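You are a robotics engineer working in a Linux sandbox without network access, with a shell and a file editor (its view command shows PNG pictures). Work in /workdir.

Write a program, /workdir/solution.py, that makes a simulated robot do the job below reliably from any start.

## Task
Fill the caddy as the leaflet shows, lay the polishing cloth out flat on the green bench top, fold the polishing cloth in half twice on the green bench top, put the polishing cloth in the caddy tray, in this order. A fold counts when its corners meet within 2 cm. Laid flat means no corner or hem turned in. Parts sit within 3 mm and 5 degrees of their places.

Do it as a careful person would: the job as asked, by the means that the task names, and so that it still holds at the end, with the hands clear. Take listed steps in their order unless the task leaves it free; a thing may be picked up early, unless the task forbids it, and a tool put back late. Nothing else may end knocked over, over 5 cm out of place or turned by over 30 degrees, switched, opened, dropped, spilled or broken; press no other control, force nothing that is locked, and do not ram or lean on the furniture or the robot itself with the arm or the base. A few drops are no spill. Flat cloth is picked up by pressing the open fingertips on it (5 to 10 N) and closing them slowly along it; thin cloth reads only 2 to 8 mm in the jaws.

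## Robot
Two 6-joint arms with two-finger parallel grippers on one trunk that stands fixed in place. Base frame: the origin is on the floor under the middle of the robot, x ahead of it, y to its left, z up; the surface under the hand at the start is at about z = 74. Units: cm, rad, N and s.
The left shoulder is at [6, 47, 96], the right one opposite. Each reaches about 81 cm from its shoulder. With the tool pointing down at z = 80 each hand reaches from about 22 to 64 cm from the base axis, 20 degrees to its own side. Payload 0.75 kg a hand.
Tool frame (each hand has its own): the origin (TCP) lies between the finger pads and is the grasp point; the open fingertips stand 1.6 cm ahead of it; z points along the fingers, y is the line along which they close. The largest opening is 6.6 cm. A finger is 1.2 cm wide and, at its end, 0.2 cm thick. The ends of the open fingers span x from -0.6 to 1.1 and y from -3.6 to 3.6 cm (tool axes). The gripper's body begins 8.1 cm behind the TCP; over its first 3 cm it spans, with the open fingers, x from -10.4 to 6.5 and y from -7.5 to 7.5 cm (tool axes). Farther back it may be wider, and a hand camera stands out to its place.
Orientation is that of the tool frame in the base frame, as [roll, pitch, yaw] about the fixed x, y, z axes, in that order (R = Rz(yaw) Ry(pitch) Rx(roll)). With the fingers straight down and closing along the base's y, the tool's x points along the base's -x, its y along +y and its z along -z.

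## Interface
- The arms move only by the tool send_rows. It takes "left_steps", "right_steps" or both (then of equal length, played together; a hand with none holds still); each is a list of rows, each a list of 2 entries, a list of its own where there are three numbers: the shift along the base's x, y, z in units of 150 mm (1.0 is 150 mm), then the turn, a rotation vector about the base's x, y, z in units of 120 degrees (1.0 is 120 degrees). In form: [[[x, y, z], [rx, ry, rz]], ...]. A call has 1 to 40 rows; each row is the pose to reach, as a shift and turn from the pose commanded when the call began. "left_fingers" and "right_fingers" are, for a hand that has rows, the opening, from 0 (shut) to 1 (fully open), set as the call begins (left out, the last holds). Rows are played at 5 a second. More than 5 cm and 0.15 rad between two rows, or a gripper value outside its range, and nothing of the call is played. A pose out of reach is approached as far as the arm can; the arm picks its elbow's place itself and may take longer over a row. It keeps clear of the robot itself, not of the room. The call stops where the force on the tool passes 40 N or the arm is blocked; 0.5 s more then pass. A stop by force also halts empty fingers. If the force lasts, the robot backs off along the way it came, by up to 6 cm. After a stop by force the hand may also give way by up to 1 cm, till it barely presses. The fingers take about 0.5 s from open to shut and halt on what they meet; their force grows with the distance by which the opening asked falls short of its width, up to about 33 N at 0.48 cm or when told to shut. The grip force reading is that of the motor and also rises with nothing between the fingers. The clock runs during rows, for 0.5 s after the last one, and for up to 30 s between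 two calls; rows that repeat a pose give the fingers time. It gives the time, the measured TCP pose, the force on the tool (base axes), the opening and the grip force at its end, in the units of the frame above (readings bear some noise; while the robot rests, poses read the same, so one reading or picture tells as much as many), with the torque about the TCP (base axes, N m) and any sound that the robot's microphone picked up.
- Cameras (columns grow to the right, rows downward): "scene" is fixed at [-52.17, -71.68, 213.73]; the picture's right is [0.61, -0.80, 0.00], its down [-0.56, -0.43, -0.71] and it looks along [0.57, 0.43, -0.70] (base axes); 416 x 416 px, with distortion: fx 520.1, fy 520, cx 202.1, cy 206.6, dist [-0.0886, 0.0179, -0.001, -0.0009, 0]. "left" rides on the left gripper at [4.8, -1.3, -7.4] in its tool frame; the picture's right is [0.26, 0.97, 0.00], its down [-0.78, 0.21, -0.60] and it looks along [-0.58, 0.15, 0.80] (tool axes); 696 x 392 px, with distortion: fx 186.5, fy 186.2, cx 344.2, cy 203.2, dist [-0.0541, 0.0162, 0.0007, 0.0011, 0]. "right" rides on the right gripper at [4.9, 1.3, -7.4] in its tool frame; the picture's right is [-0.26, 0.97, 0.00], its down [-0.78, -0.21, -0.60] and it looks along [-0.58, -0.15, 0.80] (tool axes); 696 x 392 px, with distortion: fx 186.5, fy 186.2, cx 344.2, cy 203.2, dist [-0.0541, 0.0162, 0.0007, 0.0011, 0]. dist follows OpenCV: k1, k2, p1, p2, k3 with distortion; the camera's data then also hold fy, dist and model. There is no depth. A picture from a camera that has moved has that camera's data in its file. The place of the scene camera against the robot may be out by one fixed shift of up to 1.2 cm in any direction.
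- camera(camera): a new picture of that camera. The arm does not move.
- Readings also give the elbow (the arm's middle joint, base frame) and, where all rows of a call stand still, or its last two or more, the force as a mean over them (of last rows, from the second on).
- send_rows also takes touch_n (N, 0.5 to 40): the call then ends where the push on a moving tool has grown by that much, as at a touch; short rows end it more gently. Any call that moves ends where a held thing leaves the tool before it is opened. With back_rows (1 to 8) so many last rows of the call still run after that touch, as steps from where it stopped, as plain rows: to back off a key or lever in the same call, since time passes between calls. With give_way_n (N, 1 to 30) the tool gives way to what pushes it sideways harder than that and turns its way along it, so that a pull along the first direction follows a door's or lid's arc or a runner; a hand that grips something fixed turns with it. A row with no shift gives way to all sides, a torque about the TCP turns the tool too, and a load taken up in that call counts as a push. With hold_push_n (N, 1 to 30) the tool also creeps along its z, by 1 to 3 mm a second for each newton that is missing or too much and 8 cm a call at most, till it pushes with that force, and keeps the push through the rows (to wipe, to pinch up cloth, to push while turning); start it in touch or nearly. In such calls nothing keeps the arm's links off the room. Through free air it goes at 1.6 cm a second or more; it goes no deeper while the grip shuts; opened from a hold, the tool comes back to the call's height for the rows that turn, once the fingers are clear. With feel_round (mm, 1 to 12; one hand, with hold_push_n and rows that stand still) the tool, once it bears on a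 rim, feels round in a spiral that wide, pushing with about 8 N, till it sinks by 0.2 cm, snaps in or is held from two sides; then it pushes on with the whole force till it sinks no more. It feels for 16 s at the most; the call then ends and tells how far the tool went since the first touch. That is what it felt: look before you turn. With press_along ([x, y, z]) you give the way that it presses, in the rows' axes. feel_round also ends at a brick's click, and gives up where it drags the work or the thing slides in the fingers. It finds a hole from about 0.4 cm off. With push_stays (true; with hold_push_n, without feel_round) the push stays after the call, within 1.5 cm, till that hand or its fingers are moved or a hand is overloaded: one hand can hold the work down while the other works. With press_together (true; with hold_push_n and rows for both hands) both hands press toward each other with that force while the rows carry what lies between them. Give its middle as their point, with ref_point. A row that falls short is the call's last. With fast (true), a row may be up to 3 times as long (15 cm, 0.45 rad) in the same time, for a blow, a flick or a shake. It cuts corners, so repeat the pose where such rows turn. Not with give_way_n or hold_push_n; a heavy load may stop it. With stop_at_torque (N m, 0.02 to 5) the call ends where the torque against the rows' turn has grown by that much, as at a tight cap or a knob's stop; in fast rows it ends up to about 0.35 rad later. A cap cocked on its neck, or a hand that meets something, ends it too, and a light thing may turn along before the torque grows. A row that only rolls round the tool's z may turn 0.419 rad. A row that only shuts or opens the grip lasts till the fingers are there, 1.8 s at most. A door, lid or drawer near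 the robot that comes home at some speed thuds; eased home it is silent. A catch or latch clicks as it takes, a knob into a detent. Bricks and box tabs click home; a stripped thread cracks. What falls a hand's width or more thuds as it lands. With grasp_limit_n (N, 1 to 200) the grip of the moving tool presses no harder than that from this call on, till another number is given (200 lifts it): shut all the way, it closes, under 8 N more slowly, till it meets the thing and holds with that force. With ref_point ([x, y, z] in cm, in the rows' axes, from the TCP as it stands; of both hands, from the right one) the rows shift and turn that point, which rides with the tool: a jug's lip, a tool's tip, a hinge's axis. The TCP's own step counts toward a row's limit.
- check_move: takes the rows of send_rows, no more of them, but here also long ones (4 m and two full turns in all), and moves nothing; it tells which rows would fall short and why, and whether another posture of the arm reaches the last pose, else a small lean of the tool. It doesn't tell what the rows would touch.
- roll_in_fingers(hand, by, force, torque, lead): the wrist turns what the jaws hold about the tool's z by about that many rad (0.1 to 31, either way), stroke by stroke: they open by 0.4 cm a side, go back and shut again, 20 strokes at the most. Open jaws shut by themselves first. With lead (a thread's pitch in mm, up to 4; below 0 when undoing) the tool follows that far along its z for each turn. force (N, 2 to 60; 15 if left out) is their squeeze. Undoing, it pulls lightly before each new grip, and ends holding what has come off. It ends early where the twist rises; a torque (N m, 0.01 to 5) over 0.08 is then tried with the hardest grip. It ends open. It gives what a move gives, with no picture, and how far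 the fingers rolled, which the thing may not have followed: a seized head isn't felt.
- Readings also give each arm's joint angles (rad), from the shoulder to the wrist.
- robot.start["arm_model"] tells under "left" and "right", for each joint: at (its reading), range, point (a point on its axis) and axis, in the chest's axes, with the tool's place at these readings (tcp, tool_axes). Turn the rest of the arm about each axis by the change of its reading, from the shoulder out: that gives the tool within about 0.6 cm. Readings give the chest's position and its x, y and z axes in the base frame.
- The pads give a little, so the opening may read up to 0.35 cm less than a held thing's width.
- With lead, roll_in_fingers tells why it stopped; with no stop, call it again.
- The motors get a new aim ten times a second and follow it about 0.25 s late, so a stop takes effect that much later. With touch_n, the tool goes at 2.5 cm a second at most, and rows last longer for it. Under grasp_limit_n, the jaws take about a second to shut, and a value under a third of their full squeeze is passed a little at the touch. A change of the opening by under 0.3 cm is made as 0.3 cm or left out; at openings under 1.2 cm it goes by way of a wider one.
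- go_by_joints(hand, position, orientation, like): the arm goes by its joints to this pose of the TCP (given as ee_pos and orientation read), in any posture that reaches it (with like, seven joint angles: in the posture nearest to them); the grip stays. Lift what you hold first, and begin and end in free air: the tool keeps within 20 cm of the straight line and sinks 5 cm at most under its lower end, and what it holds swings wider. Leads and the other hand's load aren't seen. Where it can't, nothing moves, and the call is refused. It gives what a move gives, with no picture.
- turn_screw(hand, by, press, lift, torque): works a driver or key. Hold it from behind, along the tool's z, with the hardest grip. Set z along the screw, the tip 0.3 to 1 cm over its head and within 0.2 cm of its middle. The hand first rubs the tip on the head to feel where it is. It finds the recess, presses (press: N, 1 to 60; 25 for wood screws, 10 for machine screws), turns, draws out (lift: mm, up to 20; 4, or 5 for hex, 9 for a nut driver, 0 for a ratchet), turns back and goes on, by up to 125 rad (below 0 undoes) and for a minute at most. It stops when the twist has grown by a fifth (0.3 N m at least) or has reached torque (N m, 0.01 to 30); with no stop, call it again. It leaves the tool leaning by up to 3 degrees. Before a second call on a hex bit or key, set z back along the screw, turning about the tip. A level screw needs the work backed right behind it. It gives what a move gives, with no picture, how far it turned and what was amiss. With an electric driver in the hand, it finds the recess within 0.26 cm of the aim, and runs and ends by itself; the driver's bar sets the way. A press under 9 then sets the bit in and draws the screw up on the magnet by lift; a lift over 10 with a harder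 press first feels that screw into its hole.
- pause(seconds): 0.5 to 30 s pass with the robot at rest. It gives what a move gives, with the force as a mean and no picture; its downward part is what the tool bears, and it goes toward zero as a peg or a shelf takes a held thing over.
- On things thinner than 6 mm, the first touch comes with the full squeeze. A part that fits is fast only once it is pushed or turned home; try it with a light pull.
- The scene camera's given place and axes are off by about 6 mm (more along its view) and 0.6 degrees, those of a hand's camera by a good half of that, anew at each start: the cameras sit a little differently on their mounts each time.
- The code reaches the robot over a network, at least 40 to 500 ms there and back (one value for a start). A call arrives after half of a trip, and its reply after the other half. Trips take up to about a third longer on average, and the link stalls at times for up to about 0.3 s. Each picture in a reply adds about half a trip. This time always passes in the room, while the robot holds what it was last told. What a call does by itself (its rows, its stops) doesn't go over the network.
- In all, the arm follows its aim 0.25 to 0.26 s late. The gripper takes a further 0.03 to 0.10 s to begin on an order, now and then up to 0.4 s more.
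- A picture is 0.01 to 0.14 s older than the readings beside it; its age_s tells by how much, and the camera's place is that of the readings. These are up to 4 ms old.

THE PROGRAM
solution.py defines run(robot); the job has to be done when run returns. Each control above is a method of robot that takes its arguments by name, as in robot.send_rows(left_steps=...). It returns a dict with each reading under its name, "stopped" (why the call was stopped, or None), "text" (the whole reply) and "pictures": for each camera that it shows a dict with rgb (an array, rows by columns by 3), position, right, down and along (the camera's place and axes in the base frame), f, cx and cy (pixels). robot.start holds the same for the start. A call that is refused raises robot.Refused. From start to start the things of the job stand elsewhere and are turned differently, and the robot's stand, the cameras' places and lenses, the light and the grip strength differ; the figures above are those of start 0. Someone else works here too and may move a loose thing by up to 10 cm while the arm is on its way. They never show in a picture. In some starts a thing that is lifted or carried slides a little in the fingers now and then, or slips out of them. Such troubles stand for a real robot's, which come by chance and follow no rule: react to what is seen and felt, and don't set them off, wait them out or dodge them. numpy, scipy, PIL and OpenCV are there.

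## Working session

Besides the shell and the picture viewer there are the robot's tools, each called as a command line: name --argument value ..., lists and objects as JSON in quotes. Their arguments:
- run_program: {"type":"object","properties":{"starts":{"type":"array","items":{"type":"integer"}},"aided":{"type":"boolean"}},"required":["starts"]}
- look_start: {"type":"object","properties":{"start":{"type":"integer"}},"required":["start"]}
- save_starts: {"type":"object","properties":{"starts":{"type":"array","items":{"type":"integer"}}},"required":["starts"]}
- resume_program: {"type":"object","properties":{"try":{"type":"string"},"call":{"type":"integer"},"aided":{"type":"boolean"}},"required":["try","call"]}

Start 0 reads:
time_s: 0.0
left_ee_pos: [37.26, 29.37, 107.71]
left_orientation: [3.133, -0.011, 3.14]
left_force: [0.5, -0.3, 0.3]
left_wrist_torque: [0.01, -0.03, -0.02]
left_gripper_width: 6.59
left_grip_force: 0.0
left_joint angles: [0.515, 0.01, 0.0, 1.503, -0.002, 1.642, 0.511]
left_elbow: [11.4, 43.91, 125.91]
right_ee_pos: [34.03, -8.84, 99.27]
right_orientation: [-3.13, -0.01, -3.138]
right_force: [1.0, 0.0, -0.3]
right_wrist_torque: [0.0, -0.05, 0.01]
right_gripper_width: 6.59
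right_grip_force: 0.0
right_joint angles: [0.935, 0.422, 0.0, 1.204, 0.002, 1.531, 0.93]
right_elbow: [16.5, -32.69, 120.91]
chest position: [0.01, -0.02, 95.99]
chest axes: [[1.0, 0.0, 0.0], [0.0, 1.0, 0.0], [0.0, 0.0, 1.0]]
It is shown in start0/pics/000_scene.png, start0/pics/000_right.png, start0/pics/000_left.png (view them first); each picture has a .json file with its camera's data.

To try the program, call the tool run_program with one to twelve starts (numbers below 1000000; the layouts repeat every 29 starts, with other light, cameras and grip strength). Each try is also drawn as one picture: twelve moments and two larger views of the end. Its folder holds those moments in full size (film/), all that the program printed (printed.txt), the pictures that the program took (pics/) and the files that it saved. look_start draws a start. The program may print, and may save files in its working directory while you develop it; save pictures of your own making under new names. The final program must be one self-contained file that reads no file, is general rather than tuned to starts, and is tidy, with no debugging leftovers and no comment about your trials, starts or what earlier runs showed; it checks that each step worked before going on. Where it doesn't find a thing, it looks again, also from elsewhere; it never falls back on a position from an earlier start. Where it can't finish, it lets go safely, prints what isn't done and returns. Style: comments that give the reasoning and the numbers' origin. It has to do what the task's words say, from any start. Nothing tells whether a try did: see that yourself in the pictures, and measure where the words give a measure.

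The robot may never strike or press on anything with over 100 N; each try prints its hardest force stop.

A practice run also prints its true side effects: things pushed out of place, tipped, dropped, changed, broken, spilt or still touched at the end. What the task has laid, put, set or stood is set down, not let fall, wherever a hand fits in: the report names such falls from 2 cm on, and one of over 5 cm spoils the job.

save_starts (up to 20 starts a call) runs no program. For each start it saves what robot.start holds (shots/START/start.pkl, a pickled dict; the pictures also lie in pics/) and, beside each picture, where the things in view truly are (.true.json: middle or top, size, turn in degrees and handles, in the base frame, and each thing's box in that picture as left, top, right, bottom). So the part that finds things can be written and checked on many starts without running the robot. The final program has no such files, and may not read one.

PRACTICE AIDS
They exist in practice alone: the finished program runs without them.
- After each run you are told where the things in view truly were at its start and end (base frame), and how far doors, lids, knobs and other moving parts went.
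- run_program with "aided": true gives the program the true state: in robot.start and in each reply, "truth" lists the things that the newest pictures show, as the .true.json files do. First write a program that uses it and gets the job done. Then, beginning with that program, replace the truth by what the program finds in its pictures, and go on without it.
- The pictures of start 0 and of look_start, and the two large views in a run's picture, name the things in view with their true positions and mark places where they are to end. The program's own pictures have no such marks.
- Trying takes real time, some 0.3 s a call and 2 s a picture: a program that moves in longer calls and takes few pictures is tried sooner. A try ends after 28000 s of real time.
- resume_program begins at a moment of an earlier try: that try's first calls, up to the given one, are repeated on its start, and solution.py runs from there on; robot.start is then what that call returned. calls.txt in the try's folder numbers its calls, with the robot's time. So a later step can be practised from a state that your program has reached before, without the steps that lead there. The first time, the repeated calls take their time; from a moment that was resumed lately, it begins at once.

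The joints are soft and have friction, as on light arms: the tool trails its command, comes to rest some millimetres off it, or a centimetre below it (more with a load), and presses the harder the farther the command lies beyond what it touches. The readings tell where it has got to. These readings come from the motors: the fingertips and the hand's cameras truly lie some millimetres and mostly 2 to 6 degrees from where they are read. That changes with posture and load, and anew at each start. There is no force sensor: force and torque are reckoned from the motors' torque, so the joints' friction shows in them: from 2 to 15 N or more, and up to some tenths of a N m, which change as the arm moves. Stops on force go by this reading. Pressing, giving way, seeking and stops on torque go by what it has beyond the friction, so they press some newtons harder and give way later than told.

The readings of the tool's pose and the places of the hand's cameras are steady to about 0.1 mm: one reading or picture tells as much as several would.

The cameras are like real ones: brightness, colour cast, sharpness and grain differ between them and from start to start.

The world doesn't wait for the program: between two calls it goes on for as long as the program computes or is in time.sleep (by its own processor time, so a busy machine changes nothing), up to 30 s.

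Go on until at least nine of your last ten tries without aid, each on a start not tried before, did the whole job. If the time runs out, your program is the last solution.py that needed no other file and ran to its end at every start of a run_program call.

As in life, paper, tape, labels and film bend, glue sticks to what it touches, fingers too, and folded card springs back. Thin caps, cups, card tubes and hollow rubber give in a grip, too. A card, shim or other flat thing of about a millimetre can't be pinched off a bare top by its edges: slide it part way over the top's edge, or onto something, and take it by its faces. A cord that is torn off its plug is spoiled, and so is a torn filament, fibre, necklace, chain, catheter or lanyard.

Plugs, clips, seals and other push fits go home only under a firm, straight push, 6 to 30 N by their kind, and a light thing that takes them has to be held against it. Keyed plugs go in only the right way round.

```bash
cd /workdir; ls -laR . | head -50; nproc; free -g; python3 -c "import numpy, scipy, cv2, PIL; print(numpy.__version__, scipy.__version__, cv2.__version__, PIL.__version__)"; python3 --version
```

```text
.:
total 16
drwxr-xr-x  4 agent agent 4096 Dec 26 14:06 .
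drwxr-xr-x 22 root  root  4096 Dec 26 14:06 ..
drwxr-xr-x  2 agent agent 4096 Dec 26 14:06 pics
drwxr-xr-x  3 agent agent 4096 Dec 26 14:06 start0

./pics:
total 8
drwxr-xr-x 2 agent agent 4096 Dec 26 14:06 .
drwxr-xr-x 4 agent agent 4096 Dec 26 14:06 ..

./start0:
total 12
drwxr-xr-x 3 agent agent 4096 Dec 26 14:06 .
drwxr-xr-x 4 agent agent 4096 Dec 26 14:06 ..
drwxr-xr-x 2 agent agent 4096 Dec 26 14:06 pics

./start0/pics:
total 1000
drwxr-xr-x 2 agent agent   4096 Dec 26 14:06 .
drwxr-xr-x 3 agent agent   4096 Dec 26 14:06 ..
-rw-r--r-- 1 agent agent    271 Jan  1  1970 000_left.json
-rw-r--r-- 1 agent agent 367252 Jan  1  1970 000_left.png
-rw-r--r-- 1 agent agent    274 Jan  1  1970 000_right.json
-rw-r--r-- 1 agent agent 390276 Jan  1  1970 000_right.png
-rw-r--r-- 1 agent agent    277 Jan  1  1970 000_scene.json
-rw-r--r-- 1 agent agent 239677 Jan  1  1970 000_scene.png
2
               total        used        free      shared  buff/cache   available
Mem:               3           0           3           0           0           3
Swap:              0           0           0
2.3.5 1.16.1 4.12.0 12.3.0
Python 3.13.15
```

View /workdir/start0/pics/000_scene.png

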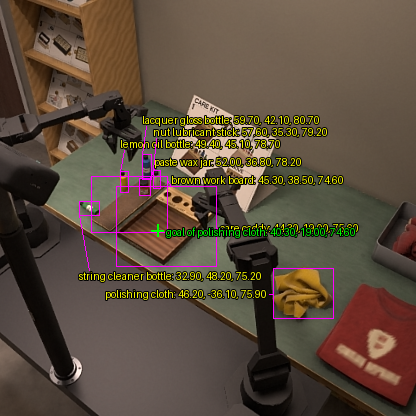

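View /workdir/start0/pics/000_right.png

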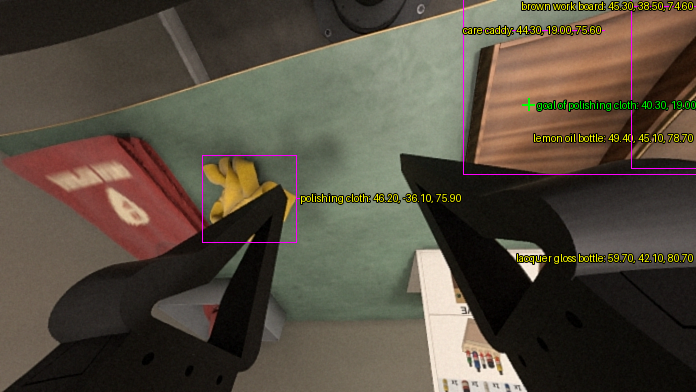

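View /workdir/start0/pics/000_left.png

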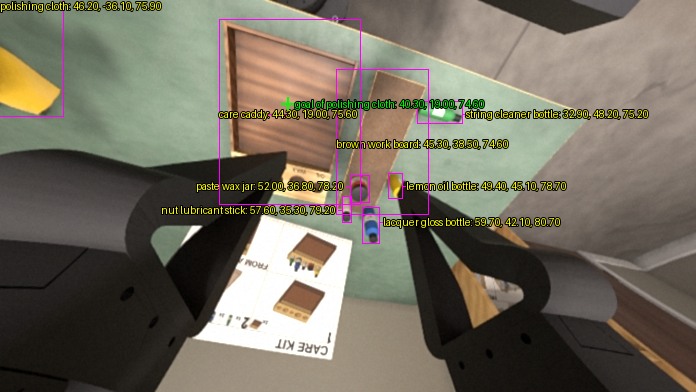

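save_starts --starts '[0,1,2,3,4,5,6,7,8,9,10,11,12,13,14,15,16,17,18,19]'

```text
shots/0: start.pkl, pics/000_scene.true.json, pics/000_right.true.json, pics/000_left.true.json
shots/1: start.pkl, pics/000_scene.true.json, pics/000_right.true.json, pics/000_left.true.json
shots/2: start.pkl, pics/000_scene.true.json, pics/000_right.true.json, pics/000_left.true.json
shots/3: start.pkl, pics/000_scene.true.json, pics/000_right.true.json, pics/000_left.true.json
shots/4: start.pkl, pics/000_scene.true.json, pics/000_right.true.json, pics/000_left.true.json
shots/5: start.pkl, pics/000_scene.true.json, pics/000_right.true.json, pics/000_left.true.json
shots/6: start.pkl, pics/000_scene.true.json, pics/000_right.true.json, pics/000_left.true.json
shots/7: start.pkl, pics/000_scene.true.json, pics/000_right.true.json, pics/000_left.true.json
shots/8: start.pkl, pics/000_scene.true.json, pics/000_right.true.json, pics/000_left.true.json
shots/9: start.pkl, pics/000_scene.true.json, pics/000_right.true.json, pics/000_left.true.json
shots/10: start.pkl, pics/000_scene.true.json, pics/000_right.true.json, pics/000_left.true.json
shots/11: start.pkl, pics/000_scene.true.json, pics/000_right.true.json, pics/000_left.true.json
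shots/12: start.pkl, pics/000_scene.true.json, pics/000_right.true.json, pics/000_left.true.json
shots/13: start.pkl, pics/000_scene.true.json, pics/000_right.true.json, pics/000_left.true.json
shots/14: start.pkl, pics/000_scene.true.json, pics/000_right.true.json, pics/000_left.true.json
shots/15: start.pkl, pics/000_scene.true.json, pics/000_right.true.json, pics/000_left.true.json
shots/16: start.pkl, pics/000_scene.true.json, pics/000_right.true.json, pics/000_left.true.json
shots/17: start.pkl, pics/000_scene.true.json, pics/000_right.true.json, pics/000_left.true.json
shots/18: start.pkl, pics/000_scene.true.json, pics/000_right.true.json, pics/000_left.true.json
shots/19: start.pkl, pics/000_scene.true.json, pics/000_right.true.json, pics/000_left.true.json
```

```bash
cd /workdir; cat start0/pics/*.json; ls -R shots | head -40
```

```text
{"position": [32.56, 27.9, 115.18], "right": [-0.2546, 0.9669, 0.0115], "down": [0.7826, 0.199, 0.5897], "along": [0.568, 0.1591, -0.8075], "f": 186.5, "cx": 344.2, "cy": 203.2, "fy": 186.2, "dist": [-0.0541, 0.0162, 0.0007, 0.0011, 0], "model": "radial", "age_s": 0.017}{"position": [29.13, -7.48, 106.75], "right": [0.2512, 0.9679, -0.0135], "down": [0.7829, -0.195, 0.5908], "along": [0.5692, -0.159, -0.8067], "f": 186.5, "cx": 344.2, "cy": 203.2, "fy": 186.2, "dist": [-0.0541, 0.0162, 0.0007, 0.0011, 0], "model": "radial", "age_s": 0.025}{"position": [-52.17, -71.68, 213.73], "right": [0.6058, -0.7956, 0.0], "down": [-0.5584, -0.4252, -0.7124], "along": [0.5667, 0.4316, -0.7018], "f": 520.1, "cx": 202.1, "cy": 206.6, "fy": 520.0, "dist": [-0.0886, 0.0179, -0.001, -0.0009, 0], "model": "radial", "age_s": 0.046}shots:
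0
1
10
11
12
13
14
15
16
17
18
19
2
3
4
5
6
7
8
9

shots/0:
pics
start.pkl

shots/0/pics:
000_left.json
000_left.png
000_left.true.json
000_right.json
000_right.png
000_right.true.json
000_scene.json
000_scene.png
000_scene.true.json

shots/1:
pics
start.pkl
```

save_starts --starts '[20,21,22,23,24,25,26,27,28,29,30,31,32,33,34,35,36,37,38,39]'

```text
shots/20: start.pkl, pics/000_scene.true.json, pics/000_right.true.json, pics/000_left.true.json
shots/21: start.pkl, pics/000_scene.true.json, pics/000_right.true.json, pics/000_left.true.json
shots/22: start.pkl, pics/000_scene.true.json, pics/000_right.true.json, pics/000_left.true.json
shots/23: start.pkl, pics/000_scene.true.json, pics/000_right.true.json, pics/000_left.true.json
shots/24: start.pkl, pics/000_scene.true.json, pics/000_right.true.json, pics/000_left.true.json
shots/25: start.pkl, pics/000_scene.true.json, pics/000_right.true.json, pics/000_left.true.json
shots/26: start.pkl, pics/000_scene.true.json, pics/000_right.true.json, pics/000_left.true.json
shots/27: start.pkl, pics/000_scene.true.json, pics/000_right.true.json, pics/000_left.true.json
shots/28: start.pkl, pics/000_scene.true.json, pics/000_right.true.json, pics/000_left.true.json
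shots/29: start.pkl, pics/000_scene.true.json, pics/000_right.true.json, pics/000_left.true.json
shots/30: start.pkl, pics/000_scene.true.json, pics/000_right.true.json, pics/000_left.true.json
shots/31: start.pkl, pics/000_scene.true.json, pics/000_right.true.json, pics/000_left.true.json
shots/32: start.pkl, pics/000_scene.true.json, pics/000_right.true.json, pics/000_left.true.json
shots/33: start.pkl, pics/000_scene.true.json, pics/000_right.true.json, pics/000_left.true.json
shots/34: start.pkl, pics/000_scene.true.json, pics/000_right.true.json, pics/000_left.true.json
shots/35: start.pkl, pics/000_scene.true.json, pics/000_right.true.json, pics/000_left.true.json
shots/36: start.pkl, pics/000_scene.true.json, pics/000_right.true.json, pics/000_left.true.json
shots/37: start.pkl, pics/000_scene.true.json, pics/000_right.true.json, pics/000_left.true.json
shots/38: start.pkl, pics/000_scene.true.json, pics/000_right.true.json, pics/000_left.true.json
shots/39: start.pkl, pics/000_scene.true.json, pics/000_right.true.json, pics/000_left.true.json
```

```bash
cd /workdir; cat shots/0/pics/000_scene.true.json; echo; python3 -c "
import pickle
s=pickle.load(open('shots/0/start.pkl','rb'))
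for k,v in s.items():
    if k=='pictures':
        for c,p in v.items(): print(c,{a:(b if a!='rgb' else b.shape) for a,b in p.items()})
    else: print(k, ':', v)
"
```

```text
{"time_s": 0.0, "things": [{"name": "lemon oil bottle", "centre": [49.4, 45.1, 78.7], "size": [2.8, 2.8, 9.5], "yaw": -179.0, "tilt": 0, "foot_top_z": [74.0, 83.5], "box": [120, 171, 128, 192]}, {"name": "paste wax jar", "centre": [52.0, 36.8, 78.2], "size": [3.8, 3.8, 6.0], "yaw": -92.0, "tilt": 0, "foot_top_z": [75.2, 81.2], "box": [139, 178, 150, 195]}, {"name": "nut lubricant stick", "centre": [57.6, 35.3, 79.2], "size": [2.0, 2.0, 8.0], "yaw": -158.0, "tilt": 0, "foot_top_z": [75.2, 83.2], "box": [153, 170, 160, 188]}, {"name": "lacquer gloss bottle", "centre": [59.7, 42.1, 80.7], "size": [3.2, 3.2, 11.0], "yaw": -89.0, "tilt": 0, "foot_top_z": [75.2, 86.2], "box": [142, 154, 151, 179]}, {"name": "string cleaner bottle", "centre": [32.9, 48.2, 75.2], "size": [2.4, 2.4, 9.0], "yaw": 2.0, "tilt": 90, "foot_top_z": [73.6, 76.8], "box": [79, 201, 99, 215]}, {"name": "polishing cloth", "centre": [46.2, -36.1, 75.9], "corners": [[37.3, -40.2, 75.9], [50.5, -45.1, 74.8], [53.8, -30.8, 74.1], [47.8, -24.8, 74.1]], "top_z": 80.8, "own_corners": [[39.7, -31.5, 74.1], [37.3, -40.2, 75.9], [53.5, -36.1, 74.1], [47.8, -24.8, 74.1]], "lies_open": 0.24, "box": [273, 268, 333, 318]}, {"name": "green bench top", "top": [64.8, -1.5, 74.0], "size": [161.0, 78.0], "yaw": 90.0}, {"name": "caddy tray", "top": [40.3, 19.0, 74.6], "size": [20.6, 20.6], "yaw": -90.0}, {"name": "brown work board", "centre": [45.3, 38.5, 74.6], "size": [10.0, 32.0, 1.2], "yaw": -90.0, "tilt": 0, "foot_top_z": [74.0, 75.2], "box": [91, 176, 167, 232]}, {"name": "care caddy", "centre": [44.3, 19.0, 75.6], "size": [22.0, 30.0, 3.2], "yaw":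 -90.0, "tilt": 0, "foot_top_z": [74.0, 77.2], "box": [116, 186, 216, 266]}]}
stopped : None
text : time_s: 0.0
left_ee_pos: [37.26, 29.37, 107.71]
left_orientation: [3.133, -0.011, 3.14]
left_force: [0.5, -0.3, 0.3]
left_wrist_torque: [0.01, -0.03, -0.02]
left_gripper_width: 6.59
left_grip_force: 0.0
left_joint angles: [0.515, 0.01, 0.0, 1.503, -0.002, 1.642, 0.511]
left_elbow: [11.4, 43.91, 125.91]
right_ee_pos: [34.03, -8.84, 99.27]
right_orientation: [-3.13, -0.01, -3.138]
right_force: [1.0, 0.0, -0.3]
right_wrist_torque: [0.0, -0.05, 0.01]
right_gripper_width: 6.59
right_grip_force: 0.0
right_joint angles: [0.935, 0.422, 0.0, 1.204, 0.002, 1.531, 0.93]
right_elbow: [16.5, -32.69, 120.91]
chest position: [0.01, -0.02, 95.99]
chest axes: [[1.0, 0.0, 0.0], [0.0, 1.0, 0.0], [0.0, 0.0, 1.0]]
time_s : 0.0
left_ee_pos : [37.26, 29.37, 107.71]
left_orientation : [3.133, -0.011, 3.14]
left_force : [0.5, -0.3, 0.3]
left_wrist_torque : [0.01, -0.03, -0.02]
left_gripper_width : 6.59
left_grip_force : 0.0
left_joint angles : [0.515, 0.01, 0.0, 1.503, -0.002, 1.642, 0.511]
left_elbow : [11.4, 43.91, 125.91]
right_ee_pos : [34.03, -8.84, 99.27]
right_orientation : [-3.13, -0.01, -3.138]
right_force : [1.0, 0.0, -0.3]
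right_wrist_torque : [0.0, -0.05, 0.01]
right_gripper_width : 6.59
right_grip_force : 0.0
right_joint angles : [0.935, 0.422, 0.0, 1.204, 0.002, 1.531, 0.93]
right_elbow : [16.5, -32.69, 120.91]
chest position : [0.01, -0.02, 95.99]
chest axes : [[1.0, 0.0, 0.0], [0.0, 1.0, 0.0], [0.0, 0.0, 1.0]]
scene {'position': array([-52.17, -71.68, 213.73]), 'right': array([ 0.6058, -0.7956,  0.    ]), 'down': array([-0.5584, -0.4252, -0.7124]), 'along': array([ 0.5667,  0.4316, -0.7018]), 'f': 520.1, 'cx': 202.1, 'cy': 206.6, 'fy': 520.0, 'dist': array([-0.0886,  0.0179, -0.001 , -0.0009,  0.    ]), 'model': 'radial', 'age_s': 0.046, 'rgb': (416, 416, 3)}
right {'position': array([ 29.13,  -7.48, 106.75]), 'right': array([ 0.2512,  0.9679, -0.0135]), 'down': array([ 0.7829, -0.195 ,  0.5908]), 'along': array([ 0.5692, -0.159 , -0.8067]), 'f': 186.5, 'cx': 344.2, 'cy': 203.2, 'fy': 186.2, 'dist': array([-0.0541,  0.0162,  0.0007,  0.0011,  0.    ]), 'model': 'radial', 'age_s': 0.025, 'rgb': (392, 696, 3)}
left {'position': array([ 32.56,  27.9 , 115.18]), 'right': array([-0.2546,  0.9669,  0.0115]), 'down': array([0.7826, 0.199 , 0.5897]), 'along': array([ 0.568 ,  0.1591, -0.8075]), 'f': 186.5, 'cx': 344.2, 'cy': 203.2, 'fy': 186.2, 'dist': array([-0.0541,  0.0162,  0.0007,  0.0011,  0.    ]), 'model': 'radial', 'age_s': 0.017, 'rgb': (392, 696, 3)}
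arm_model : {'left': {'at': [0.5147, 0.00995, 0.0, 1.50325, -0.00175, 1.64323, 0.51173], 'range': [[-3.05433, 3.05433], [-1.81514, 1.22173], [0.0, 0.0], [0.03491, 3.10669], [-3.05433, 3.05433], [-1.8326, 2.19911], [-3.05433, 3.05433]], 'point': [[6.0, 47.0, -4.8], [6.0, 47.0, 0.0], [6.0, 47.0, 0.0], [11.44, 43.92, 29.94], [28.82, 34.09, 31.09], [37.51, 29.18, 31.67], [37.39, 29.27, 21.2]], 'axis': [[0.0, 0.0, -1.0], [0.4922, 0.8705, 0.0], [0.0, 0.0, 0.0], [0.4922, 0.8705, 0.0], [-0.869, 0.4914, -0.0577], [0.4921, 0.8705, 0.0018], [0.0119, -0.0088, 0.9999]], 'slides': [False, False, False, False, False, False, False], 'tcp': [37.28, 29.36, 11.7], 'tool_axes': [[-0.9999, 0.002, 0.0111], [0.0021, 1.0, 0.0088], [-0.0111, 0.0088, -0.9999]]}, 'right': {'at': [0.93619, 0.42167, 0.0, 1.20498, 0.00227, 1.53083, 0.93113], 'range': [[-3.05433, 3.05433], [-1.81514, 1.22173], [0.0, 0.0], [0.03491, 3.10669], [-3.05433, 3.05433], [-1.8326, 2.19911], [-3.05433, 3.05433]], 'point': [[6.0, -47.0, -4.81], [6.0, -47.0, 0.0], [6.0, -47.0, 0.0], [16.5, -32.74, 24.93], [28.34, -16.65, 23.82], [34.26, -8.61, 23.26], [34.14, -8.73, 12.78]], 'axis': [[0.0, 0.0, 1.0], [-0.8053, 0.5928, 0.0], [0.0, 0.0, 0.0], [-0.8053, 0.5928, 0.0], [0.5919, 0.8041, -0.0559], [-0.8053, 0.5929, 0.0023], [-0.0113, -0.0115, -0.9999]], 'slides': [False, False, False, False, False, False, False], 'tcp': [34.04, -8.84, 3.28], 'tool_axes': [[-0.9999, -0.0042, 0.0106], [-0.0043, 0.9999, -0.0115], [-0.0105, -0.0115, -0.9999]]}}
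```

```bash
cd /workdir; mkdir -p tmp; cat > tmp/mont.py <<'E'
import pickle, numpy as np, cv2, sys
from PIL import Image
def load(i): return pickle.load(open(f'shots/{i}/start.pkl','rb'))
for g in range(0,30,6):
    ims=[]
    for i in range(g,g+6):
        im=load(i)['pictures']['scene']['rgb'].copy()
        im=cv2.resize(im,None,fx=1.5,fy=1.5,interpolation=cv2.INTER_CUBIC)
        cv2.putText(im,str(i),(5,25),0,0.9,(255,255,0),2)
        ims.append(im)
    Image.fromarray(np.vstack([np.hstack(ims[:3]),np.hstack(ims[3:])])).save(f'tmp/m{g}.png')
E
python3 tmp/mont.py
python3 - <<'E'
import json,pickle
for i in range(40):
    d={}
    for c in ['scene','left','right']:
        for t in json.load(open(f'/workdir/shots/{i}/pics/000_{c}.true.json'))['things']:
            d[t['name']]=t
    s=pickle.load(open(f'/workdir/shots/{i}/start.pkl','rb'))
    print('==',i,s['left_ee_pos'],s['right_ee_pos'],s['pictures']['scene']['position'], s['arm_model']['left']['point'][1],s['chest position'])
    if i<12 or i==29:
      for n,t in d.items():
        print('   ',n,t.get('centre',t.get('top')),t.get('size'),t.get('yaw'),t.get('tilt'),t.get('lies_open',''))
E
```

```text
== 0 [37.26, 29.37, 107.71] [34.03, -8.84, 99.27] [-52.17 -71.68 213.73] [6.0, 47.0, 0.0] [0.01, -0.02, 95.99]
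    lemon oil bottle [49.4, 45.1, 78.7] [2.8, 2.8, 9.5] -179.0 0 
    paste wax jar [52.0, 36.8, 78.2] [3.8, 3.8, 6.0] -92.0 0 
    nut lubricant stick [57.6, 35.3, 79.2] [2.0, 2.0, 8.0] -158.0 0 
    lacquer gloss bottle [59.7, 42.1, 80.7] [3.2, 3.2, 11.0] -89.0 0 
    string cleaner bottle [32.9, 48.2, 75.2] [2.4, 2.4, 9.0] 2.0 90 
    polishing cloth [46.2, -36.1, 75.9] None None None 0.24
    green bench top [64.8, -1.5, 74.0] [161.0, 78.0] 90.0 None 
    caddy tray [40.3, 19.0, 74.6] [20.6, 20.6] -90.0 None 
    brown work board [45.3, 38.5, 74.6] [10.0, 32.0, 1.2] -90.0 0 
    care caddy [44.3, 19.0, 75.6] [22.0, 30.0, 3.2] -90.0 0 
== 1 [21.24, 79.6, 103.54] [35.18, 1.22, 95.33] [-14.31 -44.98 151.69] [6.0, 47.0, 0.0] [-0.01, -0.01, 96.02]
    lemon oil bottle [51.5, 51.6, 79.9] [2.8, 2.8, 9.5] 171.0 0 
    paste wax jar [28.1, 44.5, 78.2] [3.8, 3.8, 6.0] -110.0 0 
    nut lubricant stick [45.3, 51.8, 79.2] [2.0, 2.0, 8.0] 58.0 0 
    lacquer gloss bottle [35.6, 45.7, 80.7] [3.2, 3.2, 11.0] -36.0 0 
    string cleaner bottle [61.0, 50.3, 78.5] [2.4, 2.4, 9.0] 148.0 0 
    polishing cloth [52.0, -25.7, 76.0] None None None 0.24
    green bench top [64.8, 8.5, 74.0] [161.0, 78.0] 90.0 None 
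    caddy tray [40.3, 29.0, 74.6] [20.6, 20.6] -90.0 None 
    care caddy [44.3, 29.0, 75.6] [22.0, 30.0, 3.2] -90.0 0 
== 2 [34.77, 27.88, 108.25] [34.54, -6.97, 102.72] [  0.32 -63.22 196.12] [6.0, 47.0, 0.0] [0.01, -0.01, 96.0]
    lemon oil bottle [52.3, 42.8, 79.9] [2.8, 2.8, 9.5] -121.0 0 
    paste wax jar [31.7, 42.3, 78.2] [3.8, 3.8, 6.0] -119.0 0 
    nut lubricant stick [61.7, 42.2, 78.0] [2.0, 2.0, 8.0] 82.0 0 
    lacquer gloss bottle [56.8, 35.3, 80.7] [3.2, 3.2, 11.0] -30.0 0 
    string cleaner bottle [46.1, 39.6, 79.7] [2.4, 2.4, 9.0] 16.0 0 
    polishing cloth [46.0, -33.5, 76.1] None None None 0.23
    green bench top [64.8, -1.5, 74.0] [161.0, 78.0] 90.0 None 
    caddy tray [40.3, 19.0, 74.6] [20.6, 20.6] -90.0 None 
    brown work board [44.1, 38.5, 74.6] [10.0, 32.0, 1.2] -90.0 0 
    care caddy [44.3, 19.0, 75.6] [22.0, 30.0, 3.2] -90.0 0 
== 3 [27.09, 76.32, 97.64] [28.27, -5.63, 106.98] [  4.36  66.48 180.35] [6.0, 47.0, 0.0] [-0.01, 0.01, 96.0]
    lemon oil bottle [52.8, 34.0, 79.9] [2.8, 2.8, 9.5] 15.0 0 
    paste wax jar [27.8, 47.7, 75.9] [3.8, 3.8, 6.0] 2.0 90 
    nut lubricant stick [45.4, 44.1, 78.0] [2.0, 2.0, 8.0] 90.0 0 
    lacquer gloss bottle [38.8, 42.2, 80.7] [3.2, 3.2, 11.0] 62.0 0 
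    string cleaner bottle [61.7, 28.7, 75.2] [2.4, 2.4, 9.0] 2.0 90 
    polishing cloth [50.5, -34.6, 75.9] None None None 0.25
    green bench top [64.8, -1.5, 74.0] [161.0, 78.0] 90.0 None 
    caddy tray [40.3, 19.0, 74.6] [20.6, 20.6] -90.0 None 
    care caddy [44.3, 19.0, 75.6] [22.0, 30.0, 3.2] -90.0 0 
== 4 [33.55, 31.17, 105.38] [28.54, -4.32, 106.06] [ 24.56 119.49 222.28] [6.0, 47.0, 0.0] [-0.0, -0.0, 96.0]
    lemon oil bottle [41.9, 48.0, 79.9] [2.8, 2.8, 9.5] 49.0 0 
    paste wax jar [29.7, 43.8, 78.2] [3.8, 3.8, 6.0] -108.0 0 
    nut lubricant stick [31.9, 38.3, 77.2] [2.0, 2.0, 8.0] 3.0 73 
    lacquer gloss bottle [52.8, 46.1, 80.7] [3.2, 3.2, 11.0] 122.0 0 
    string cleaner bottle [55.8, 39.7, 79.7] [2.4, 2.4, 9.0] 176.0 0 
    polishing cloth [42.6, -28.1, 75.9] None None None 0.21
    green bench top [64.8, 3.5, 74.0] [161.0, 78.0] 90.0 None 
    caddy tray [40.3, 24.0, 74.6] [20.6, 20.6] -90.0 None 
    care caddy [44.3, 24.0, 75.6] [22.0, 30.0, 3.2] -90.0 0 
    brown work board [45.2, 43.5, 74.6] [10.0, 32.0, 1.2] -89.0 0 
== 5 [38.45, 24.74, 104.21] [27.73, -8.01, 106.06] [-57.74 -69.85 210.29] [6.0, 47.0, 0.0] [0.01, -0.0, 96.0]
    lemon oil bottle [52.3, 43.2, 79.9] [2.8, 2.8, 9.5] -158.0 0 
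    paste wax jar [46.0, 48.9, 75.9] [3.8, 3.8, 6.0] 0.0 90 
    nut lubricant stick [58.7, 35.5, 79.2] [2.0, 2.0, 8.0] 180.0 0 
    lacquer gloss bottle [37.2, 33.8, 80.7] [3.2, 3.2, 11.0] -166.0 0 
    string cleaner bottle [28.1, 36.2, 78.5] [2.4, 2.4, 9.0] 79.0 0 
    polishing cloth [45.0, -30.4, 75.9] None None None 0.23
    green bench top [64.8, -1.5, 74.0] [161.0, 78.0] 90.0 None 
    caddy tray [40.3, 19.0, 74.6] [20.6, 20.6] -90.0 None 
    care caddy [44.3, 19.0, 75.6] [22.0, 30.0, 3.2] -90.0 0 
    brown work board [45.3, 38.5, 74.6] [10.0, 32.0, 1.2] -90.0 0 
== 6 [28.0, 75.88, 106.12] [33.83, -9.9, 102.68] [ 16.08  75.48 178.34] [6.0, 47.0, 0.0] [0.01, 0.01, 96.0]
    lemon oil bottle [37.5, 34.1, 79.9] [2.8, 2.8, 9.5] 27.0 0 
    paste wax jar [53.5, 33.6, 78.2] [3.8, 3.8, 6.0] 101.0 0 
    nut lubricant stick [62.3, 32.7, 78.0] [2.0, 2.0, 8.0] -40.0 0 
    lacquer gloss bottle [58.7, 39.6, 80.7] [3.2, 3.2, 11.0] -139.0 0 
    string cleaner bottle [40.9, 41.7, 79.7] [2.4, 2.4, 9.0] 80.0 0 
    polishing cloth [45.3, -33.8, 76.0] None None None 0.23
    green bench top [64.8, -1.5, 74.0] [161.0, 78.0] 90.0 None 
    caddy tray [40.3, 19.0, 74.6] [20.6, 20.6] -90.0 None 
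    care caddy [44.3, 19.0, 75.6] [22.0, 30.0, 3.2] -90.0 0 
== 7 [26.59, 76.67, 97.44] [28.35, -5.62, 107.16] [-26.28 127.69 219.18] [6.0, 47.0, 0.0] [0.01, -0.01, 96.0]
    lemon oil bottle [59.8, 38.3, 79.9] [2.8, 2.8, 9.5] 170.0 0 
    paste wax jar [30.1, 39.0, 78.2] [3.8, 3.8, 6.0] -13.0 0 
    nut lubricant stick [55.8, 48.2, 75.0] [2.0, 2.0, 8.0] 0.0 90 
    lacquer gloss bottle [30.7, 51.7, 75.6] [3.2, 3.2, 11.0] 180.0 90 
    string cleaner bottle [49.4, 39.2, 79.7] [2.4, 2.4, 9.0] 95.0 0 
    polishing cloth [45.9, -29.5, 75.8] None None None 0.26
    green bench top [64.8, -1.5, 74.0] [161.0, 78.0] 90.0 None 
    caddy tray [40.3, 19.0, 74.6] [20.6, 20.6] -90.0 None 
    care caddy [44.3, 19.0, 75.6] [22.0, 30.0, 3.2] -90.0 0 
== 8 [35.03, 27.31, 107.21] [28.35, -5.11, 106.81] [ 41.43  77.63 159.67] [6.0, 47.0, 0.0] [-0.01, -0.0, 96.0]
    lemon oil bottle [37.1, 48.7, 75.4] [2.8, 2.8, 9.5] -179.0 90 
    paste wax jar [31.6, 40.5, 78.2] [3.8, 3.8, 6.0] 97.0 0 
    nut lubricant stick [42.5, 39.6, 79.2] [2.0, 2.0, 8.0] -93.0 0 
    lacquer gloss bottle [37.7, 36.8, 80.7] [3.2, 3.2, 11.0] -176.0 0 
    string cleaner bottle [54.6, 33.7, 77.2] [2.4, 2.4, 9.0] 5.0 79 
    polishing cloth [52.8, -35.8, 76.0] None None None 0.22
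    green bench top [64.8, -1.5, 74.0] [161.0, 78.0] 90.0 None 
    caddy tray [40.3, 19.0, 74.6] [20.6, 20.6] -90.0 None 
    care caddy [44.3, 19.0, 75.6] [22.0, 30.0, 3.2] -90.0 0 
    brown work board [45.5, 38.5, 74.6] [10.0, 32.0, 1.2] -90.0 0 
== 9 [33.76, 31.62, 103.42] [35.13, -2.49, 95.48] [-33.14 -60.72 170.63] [6.0, 47.0, 0.0] [0.01, 0.0, 96.0]
    lemon oil bottle [67.2, 49.3, 75.4] [2.8, 2.8, 9.5] -91.0 90 
    paste wax jar [34.6, 44.0, 78.2] [3.8, 3.8, 6.0] 95.0 0 
    nut lubricant stick [42.2, 54.5, 78.0] [2.0, 2.0, 8.0] -19.0 0 
    lacquer gloss bottle [51.6, 61.5, 75.6] [3.2, 3.2, 11.0] -1.0 90 
    string cleaner bottle [33.1, 52.2, 79.7] [2.4, 2.4, 9.0] 112.0 0 
    polishing cloth [55.7, -24.7, 75.9] None None None 0.26
    green bench top [64.8, 8.5, 74.0] [161.0, 78.0] 90.0 None 
    caddy tray [40.3, 29.0, 74.6] [20.6, 20.6] -90.0 None 
    care caddy [44.3, 29.0, 75.6] [22.0, 30.0, 3.2] -90.0 0 
    brown work board [44.8, 48.3, 74.6] [10.0, 32.0, 1.2] -91.0 0 
== 10 [29.96, 74.28, 105.97] [28.16, -6.31, 107.11] [-106.76  133.03  227.78] [6.0, 47.0, 0.0] [-0.0, 0.01, 95.98]
    lemon oil bottle [43.5, 39.4, 78.7] [2.8, 2.8, 9.5] 89.0 0 
    paste wax jar [35.2, 28.8, 78.2] [3.8, 3.8, 6.0] 11.0 0 
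    nut lubricant stick [57.5, 35.6, 79.2] [2.0, 2.0, 8.0] 23.0 0 
    lacquer gloss bottle [54.9, 29.3, 80.7] [3.2, 3.2, 11.0] -135.0 0 
    string cleaner bottle [61.3, 43.7, 75.2] [2.4, 2.4, 9.0] -179.0 90 
    polishing cloth [47.9, -40.8, 75.9] None None None 0.26
    green bench top [64.8, -6.5, 74.0] [161.0, 78.0] 90.0 None 
    caddy tray [40.3, 14.0, 74.6] [20.6, 20.6] -90.0 None 
    care caddy [44.3, 14.0, 75.6] [22.0, 30.0, 3.2] -90.0 0 
== 11 [34.54, 23.45, 108.07] [34.85, -5.43, 101.07] [  7.22 -42.03 170.15] [6.0, 47.0, 0.0] [0.0, -0.0, 96.0]
    lemon oil bottle [56.6, 36.3, 79.9] [2.8, 2.8, 9.5] -13.0 0 
    paste wax jar [31.7, 45.9, 75.9] [3.8, 3.8, 6.0] -179.0 90 
    nut lubricant stick [62.0, 33.2, 78.0] [2.0, 2.0, 8.0] -144.0 0 
    lacquer gloss bottle [31.0, 36.0, 80.7] [3.2, 3.2, 11.0] -146.0 0 
    string cleaner bottle [47.9, 47.3, 75.2] [2.4, 2.4, 9.0] -4.0 90 
    polishing cloth [46.0, -33.7, 75.8] None None None 0.29
    green bench top [64.8, -1.5, 74.0] [161.0, 78.0] 90.0 None 
    caddy tray [40.3, 19.0, 74.6] [20.6, 20.6] -90.0 None 
    care caddy [44.3, 19.0, 75.6] [22.0, 30.0, 3.2] -90.0 0 
    brown work board [44.4, 37.4, 74.6] [10.0, 32.0, 1.2] -87.0 0 
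== 12 [39.27, 29.3, 106.52] [34.86, -5.0, 97.66] [ -1.73 -61.55 196.73] [6.0, 47.0, 0.0] [0.01, 0.01, 95.99]
== 13 [31.6, 27.39, 108.21] [34.56, -6.85, 101.82] [  7.69 -54.68 162.65] [6.0, 47.0, 0.0] [-0.01, -0.01, 96.01]
== 14 [27.79, 75.84, 99.89] [34.51, -7.18, 100.86] [-53.14 -57.18 227.88] [6.0, 47.0, 0.0] [0.01, 0.02, 96.0]
== 15 [45.01, 28.39, 100.43] [34.08, -8.97, 100.83] [  4.16 -44.81 169.05] [6.0, 47.0, 0.0] [0.01, 0.0, 96.01]
== 16 [40.73, 38.72, 106.77] [28.81, -1.02, 104.75] [ 26.32  91.36 137.61] [6.0, 47.0, 0.0] [-0.02, 0.01, 95.98]
== 17 [45.42, 35.46, 103.6] [27.8, -7.63, 107.72] [-39.13 -64.66 231.12] [6.0, 47.0, 0.0] [0.0, -0.01, 96.01]
== 18 [44.91, 30.53, 98.36] [34.18, -8.42, 98.34] [ -4.3  129.57 205.72] [6.0, 47.0, 0.0] [-0.01, -0.0, 95.97]
== 19 [46.98, 36.5, 99.94] [28.23, -5.59, 103.22] [ 20.3  -46.62 171.05] [6.0, 47.0, 0.0] [0.01, -0.0, 96.02]
== 20 [35.16, 22.6, 103.14] [33.84, -9.86, 103.63] [ 25.25 121.44 210.43] [6.0, 47.0, 0.0] [0.0, 0.01, 96.0]
== 21 [37.25, 29.16, 108.64] [27.44, -8.93, 105.43] [ -2.71  80.08 194.12] [6.0, 47.0, 0.0] [0.0, 0.03, 96.0]
== 22 [40.06, 27.5, 102.37] [35.01, -4.07, 100.18] [-42.75 -53.02 228.65] [6.0, 47.0, 0.0] [-0.02, 0.01, 95.99]
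== 23 [35.18, 22.5, 102.62] [33.91, -9.38, 98.55] [-24.85 -63.95 186.73] [6.0, 47.0, 0.0] [-0.01, -0.02, 95.99]
== 24 [35.05, 22.78, 105.1] [34.75, -5.66, 101.51] [ 18.76  73.69 196.08] [6.0, 47.0, 0.0] [0.01, 0.0, 96.0]
== 25 [35.92, 21.34, 103.29] [28.22, -5.8, 105.02] [ 16.96  84.28 151.64] [6.0, 47.0, 0.0] [-0.01, -0.0, 96.0]
== 26 [26.75, 76.5, 97.28] [28.66, -3.14, 104.04] [  7.55 -43.01 175.91] [6.0, 47.0, 0.0] [-0.01, 0.01, 96.0]
== 27 [36.25, 20.68, 103.5] [32.88, -12.73, 104.37] [ 14.5  -50.01 172.5 ] [6.0, 47.0, 0.0] [0.01, 0.01, 95.98]
== 28 [36.15, 20.72, 102.11] [34.53, -7.02, 101.28] [  4.61 -38.88 170.73] [6.0, 47.0, 0.0] [0.0, -0.0, 95.99]
== 29 [43.02, 32.59, 98.39] [28.59, -3.73, 107.99] [ 30.94  64.69 166.26] [6.0, 47.0, 0.0] [0.0, 0.01, 96.01]
    lemon oil bottle [49.4, 45.2, 78.7] [2.8, 2.8, 9.5] -179.0 0 
    paste wax jar [52.0, 36.8, 78.2] [3.8, 3.8, 6.0] -92.0 0 
    nut lubricant stick [57.6, 35.3, 79.2] [2.0, 2.0, 8.0] -158.0 0 
    lacquer gloss bottle [59.7, 42.1, 80.7] [3.2, 3.2, 11.0] -89.0 0 
    string cleaner bottle [32.9, 48.2, 75.2] [2.4, 2.4, 9.0] 2.0 90 
    polishing cloth [46.2, -36.1, 75.9] None None None 0.24
    green bench top [64.8, -1.5, 74.0] [161.0, 78.0] 90.0 None 
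    caddy tray [40.3, 19.0, 74.6] [20.6, 20.6] -90.0 None 
    brown work board [45.3, 38.5, 74.6] [10.0, 32.0, 1.2] -90.0 0 
    care caddy [44.3, 19.0, 75.6] [22.0, 30.0, 3.2] -90.0 0 
    caddy leaflet [79.3, 19.3, 87.3] [42.0, 19.3, 26.5] -97.0 0 
== 30 [43.7, 39.83, 107.36] [35.13, -1.31, 95.45] [-11.46 -59.87 186.  ] [6.0, 47.0, 0.0] [-0.01, -0.02, 96.0]
== 31 [44.37, 29.98, 101.81] [34.95, -3.95, 95.49] [-23.87 -70.87 230.17] [6.0, 47.0, 0.0] [0.02, -0.01, 96.01]
== 32 [36.41, 20.49, 100.86] [34.46, -7.12, 98.97] [-29.55  64.82 183.54] [6.0, 47.0, 0.0] [0.01, 0.01, 95.98]
== 33 [46.01, 36.85, 98.78] [34.87, -4.98, 98.72] [-56.33 -66.28 214.33] [6.0, 47.0, 0.0] [-0.01, 0.01, 96.01]
== 34 [33.59, 24.93, 106.24] [34.35, -7.99, 102.89] [ 31.94  59.06 170.03] [6.0, 47.0, 0.0] [0.0, -0.02, 95.99]
== 35 [36.11, 20.99, 104.41] [34.88, -5.04, 100.43] [ -9.16  80.97 176.64] [6.0, 47.0, 0.0] [0.01, -0.0, 96.0]
== 36 [26.64, 76.72, 101.39] [28.12, -6.35, 105.18] [-73.36 112.43 195.75] [6.0, 47.0, 0.0] [-0.02, -0.01, 95.99]
== 37 [45.88, 30.59, 99.66] [28.64, -3.33, 103.85] [ 42.61  78.19 159.05] [6.0, 47.0, 0.0] [-0.0, 0.01, 96.01]
== 38 [38.14, 39.3, 99.0] [35.16, -2.63, 97.71] [  2.08 -35.89 165.48] [6.0, 47.0, 0.0] [-0.01, -0.01, 96.0]
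== 39 [29.97, 74.27, 106.46] [32.98, -12.47, 103.36] [ 17.67 -22.3  193.82] [6.0, 47.0, 0.0] [-0.0, -0.0, 96.0]
```

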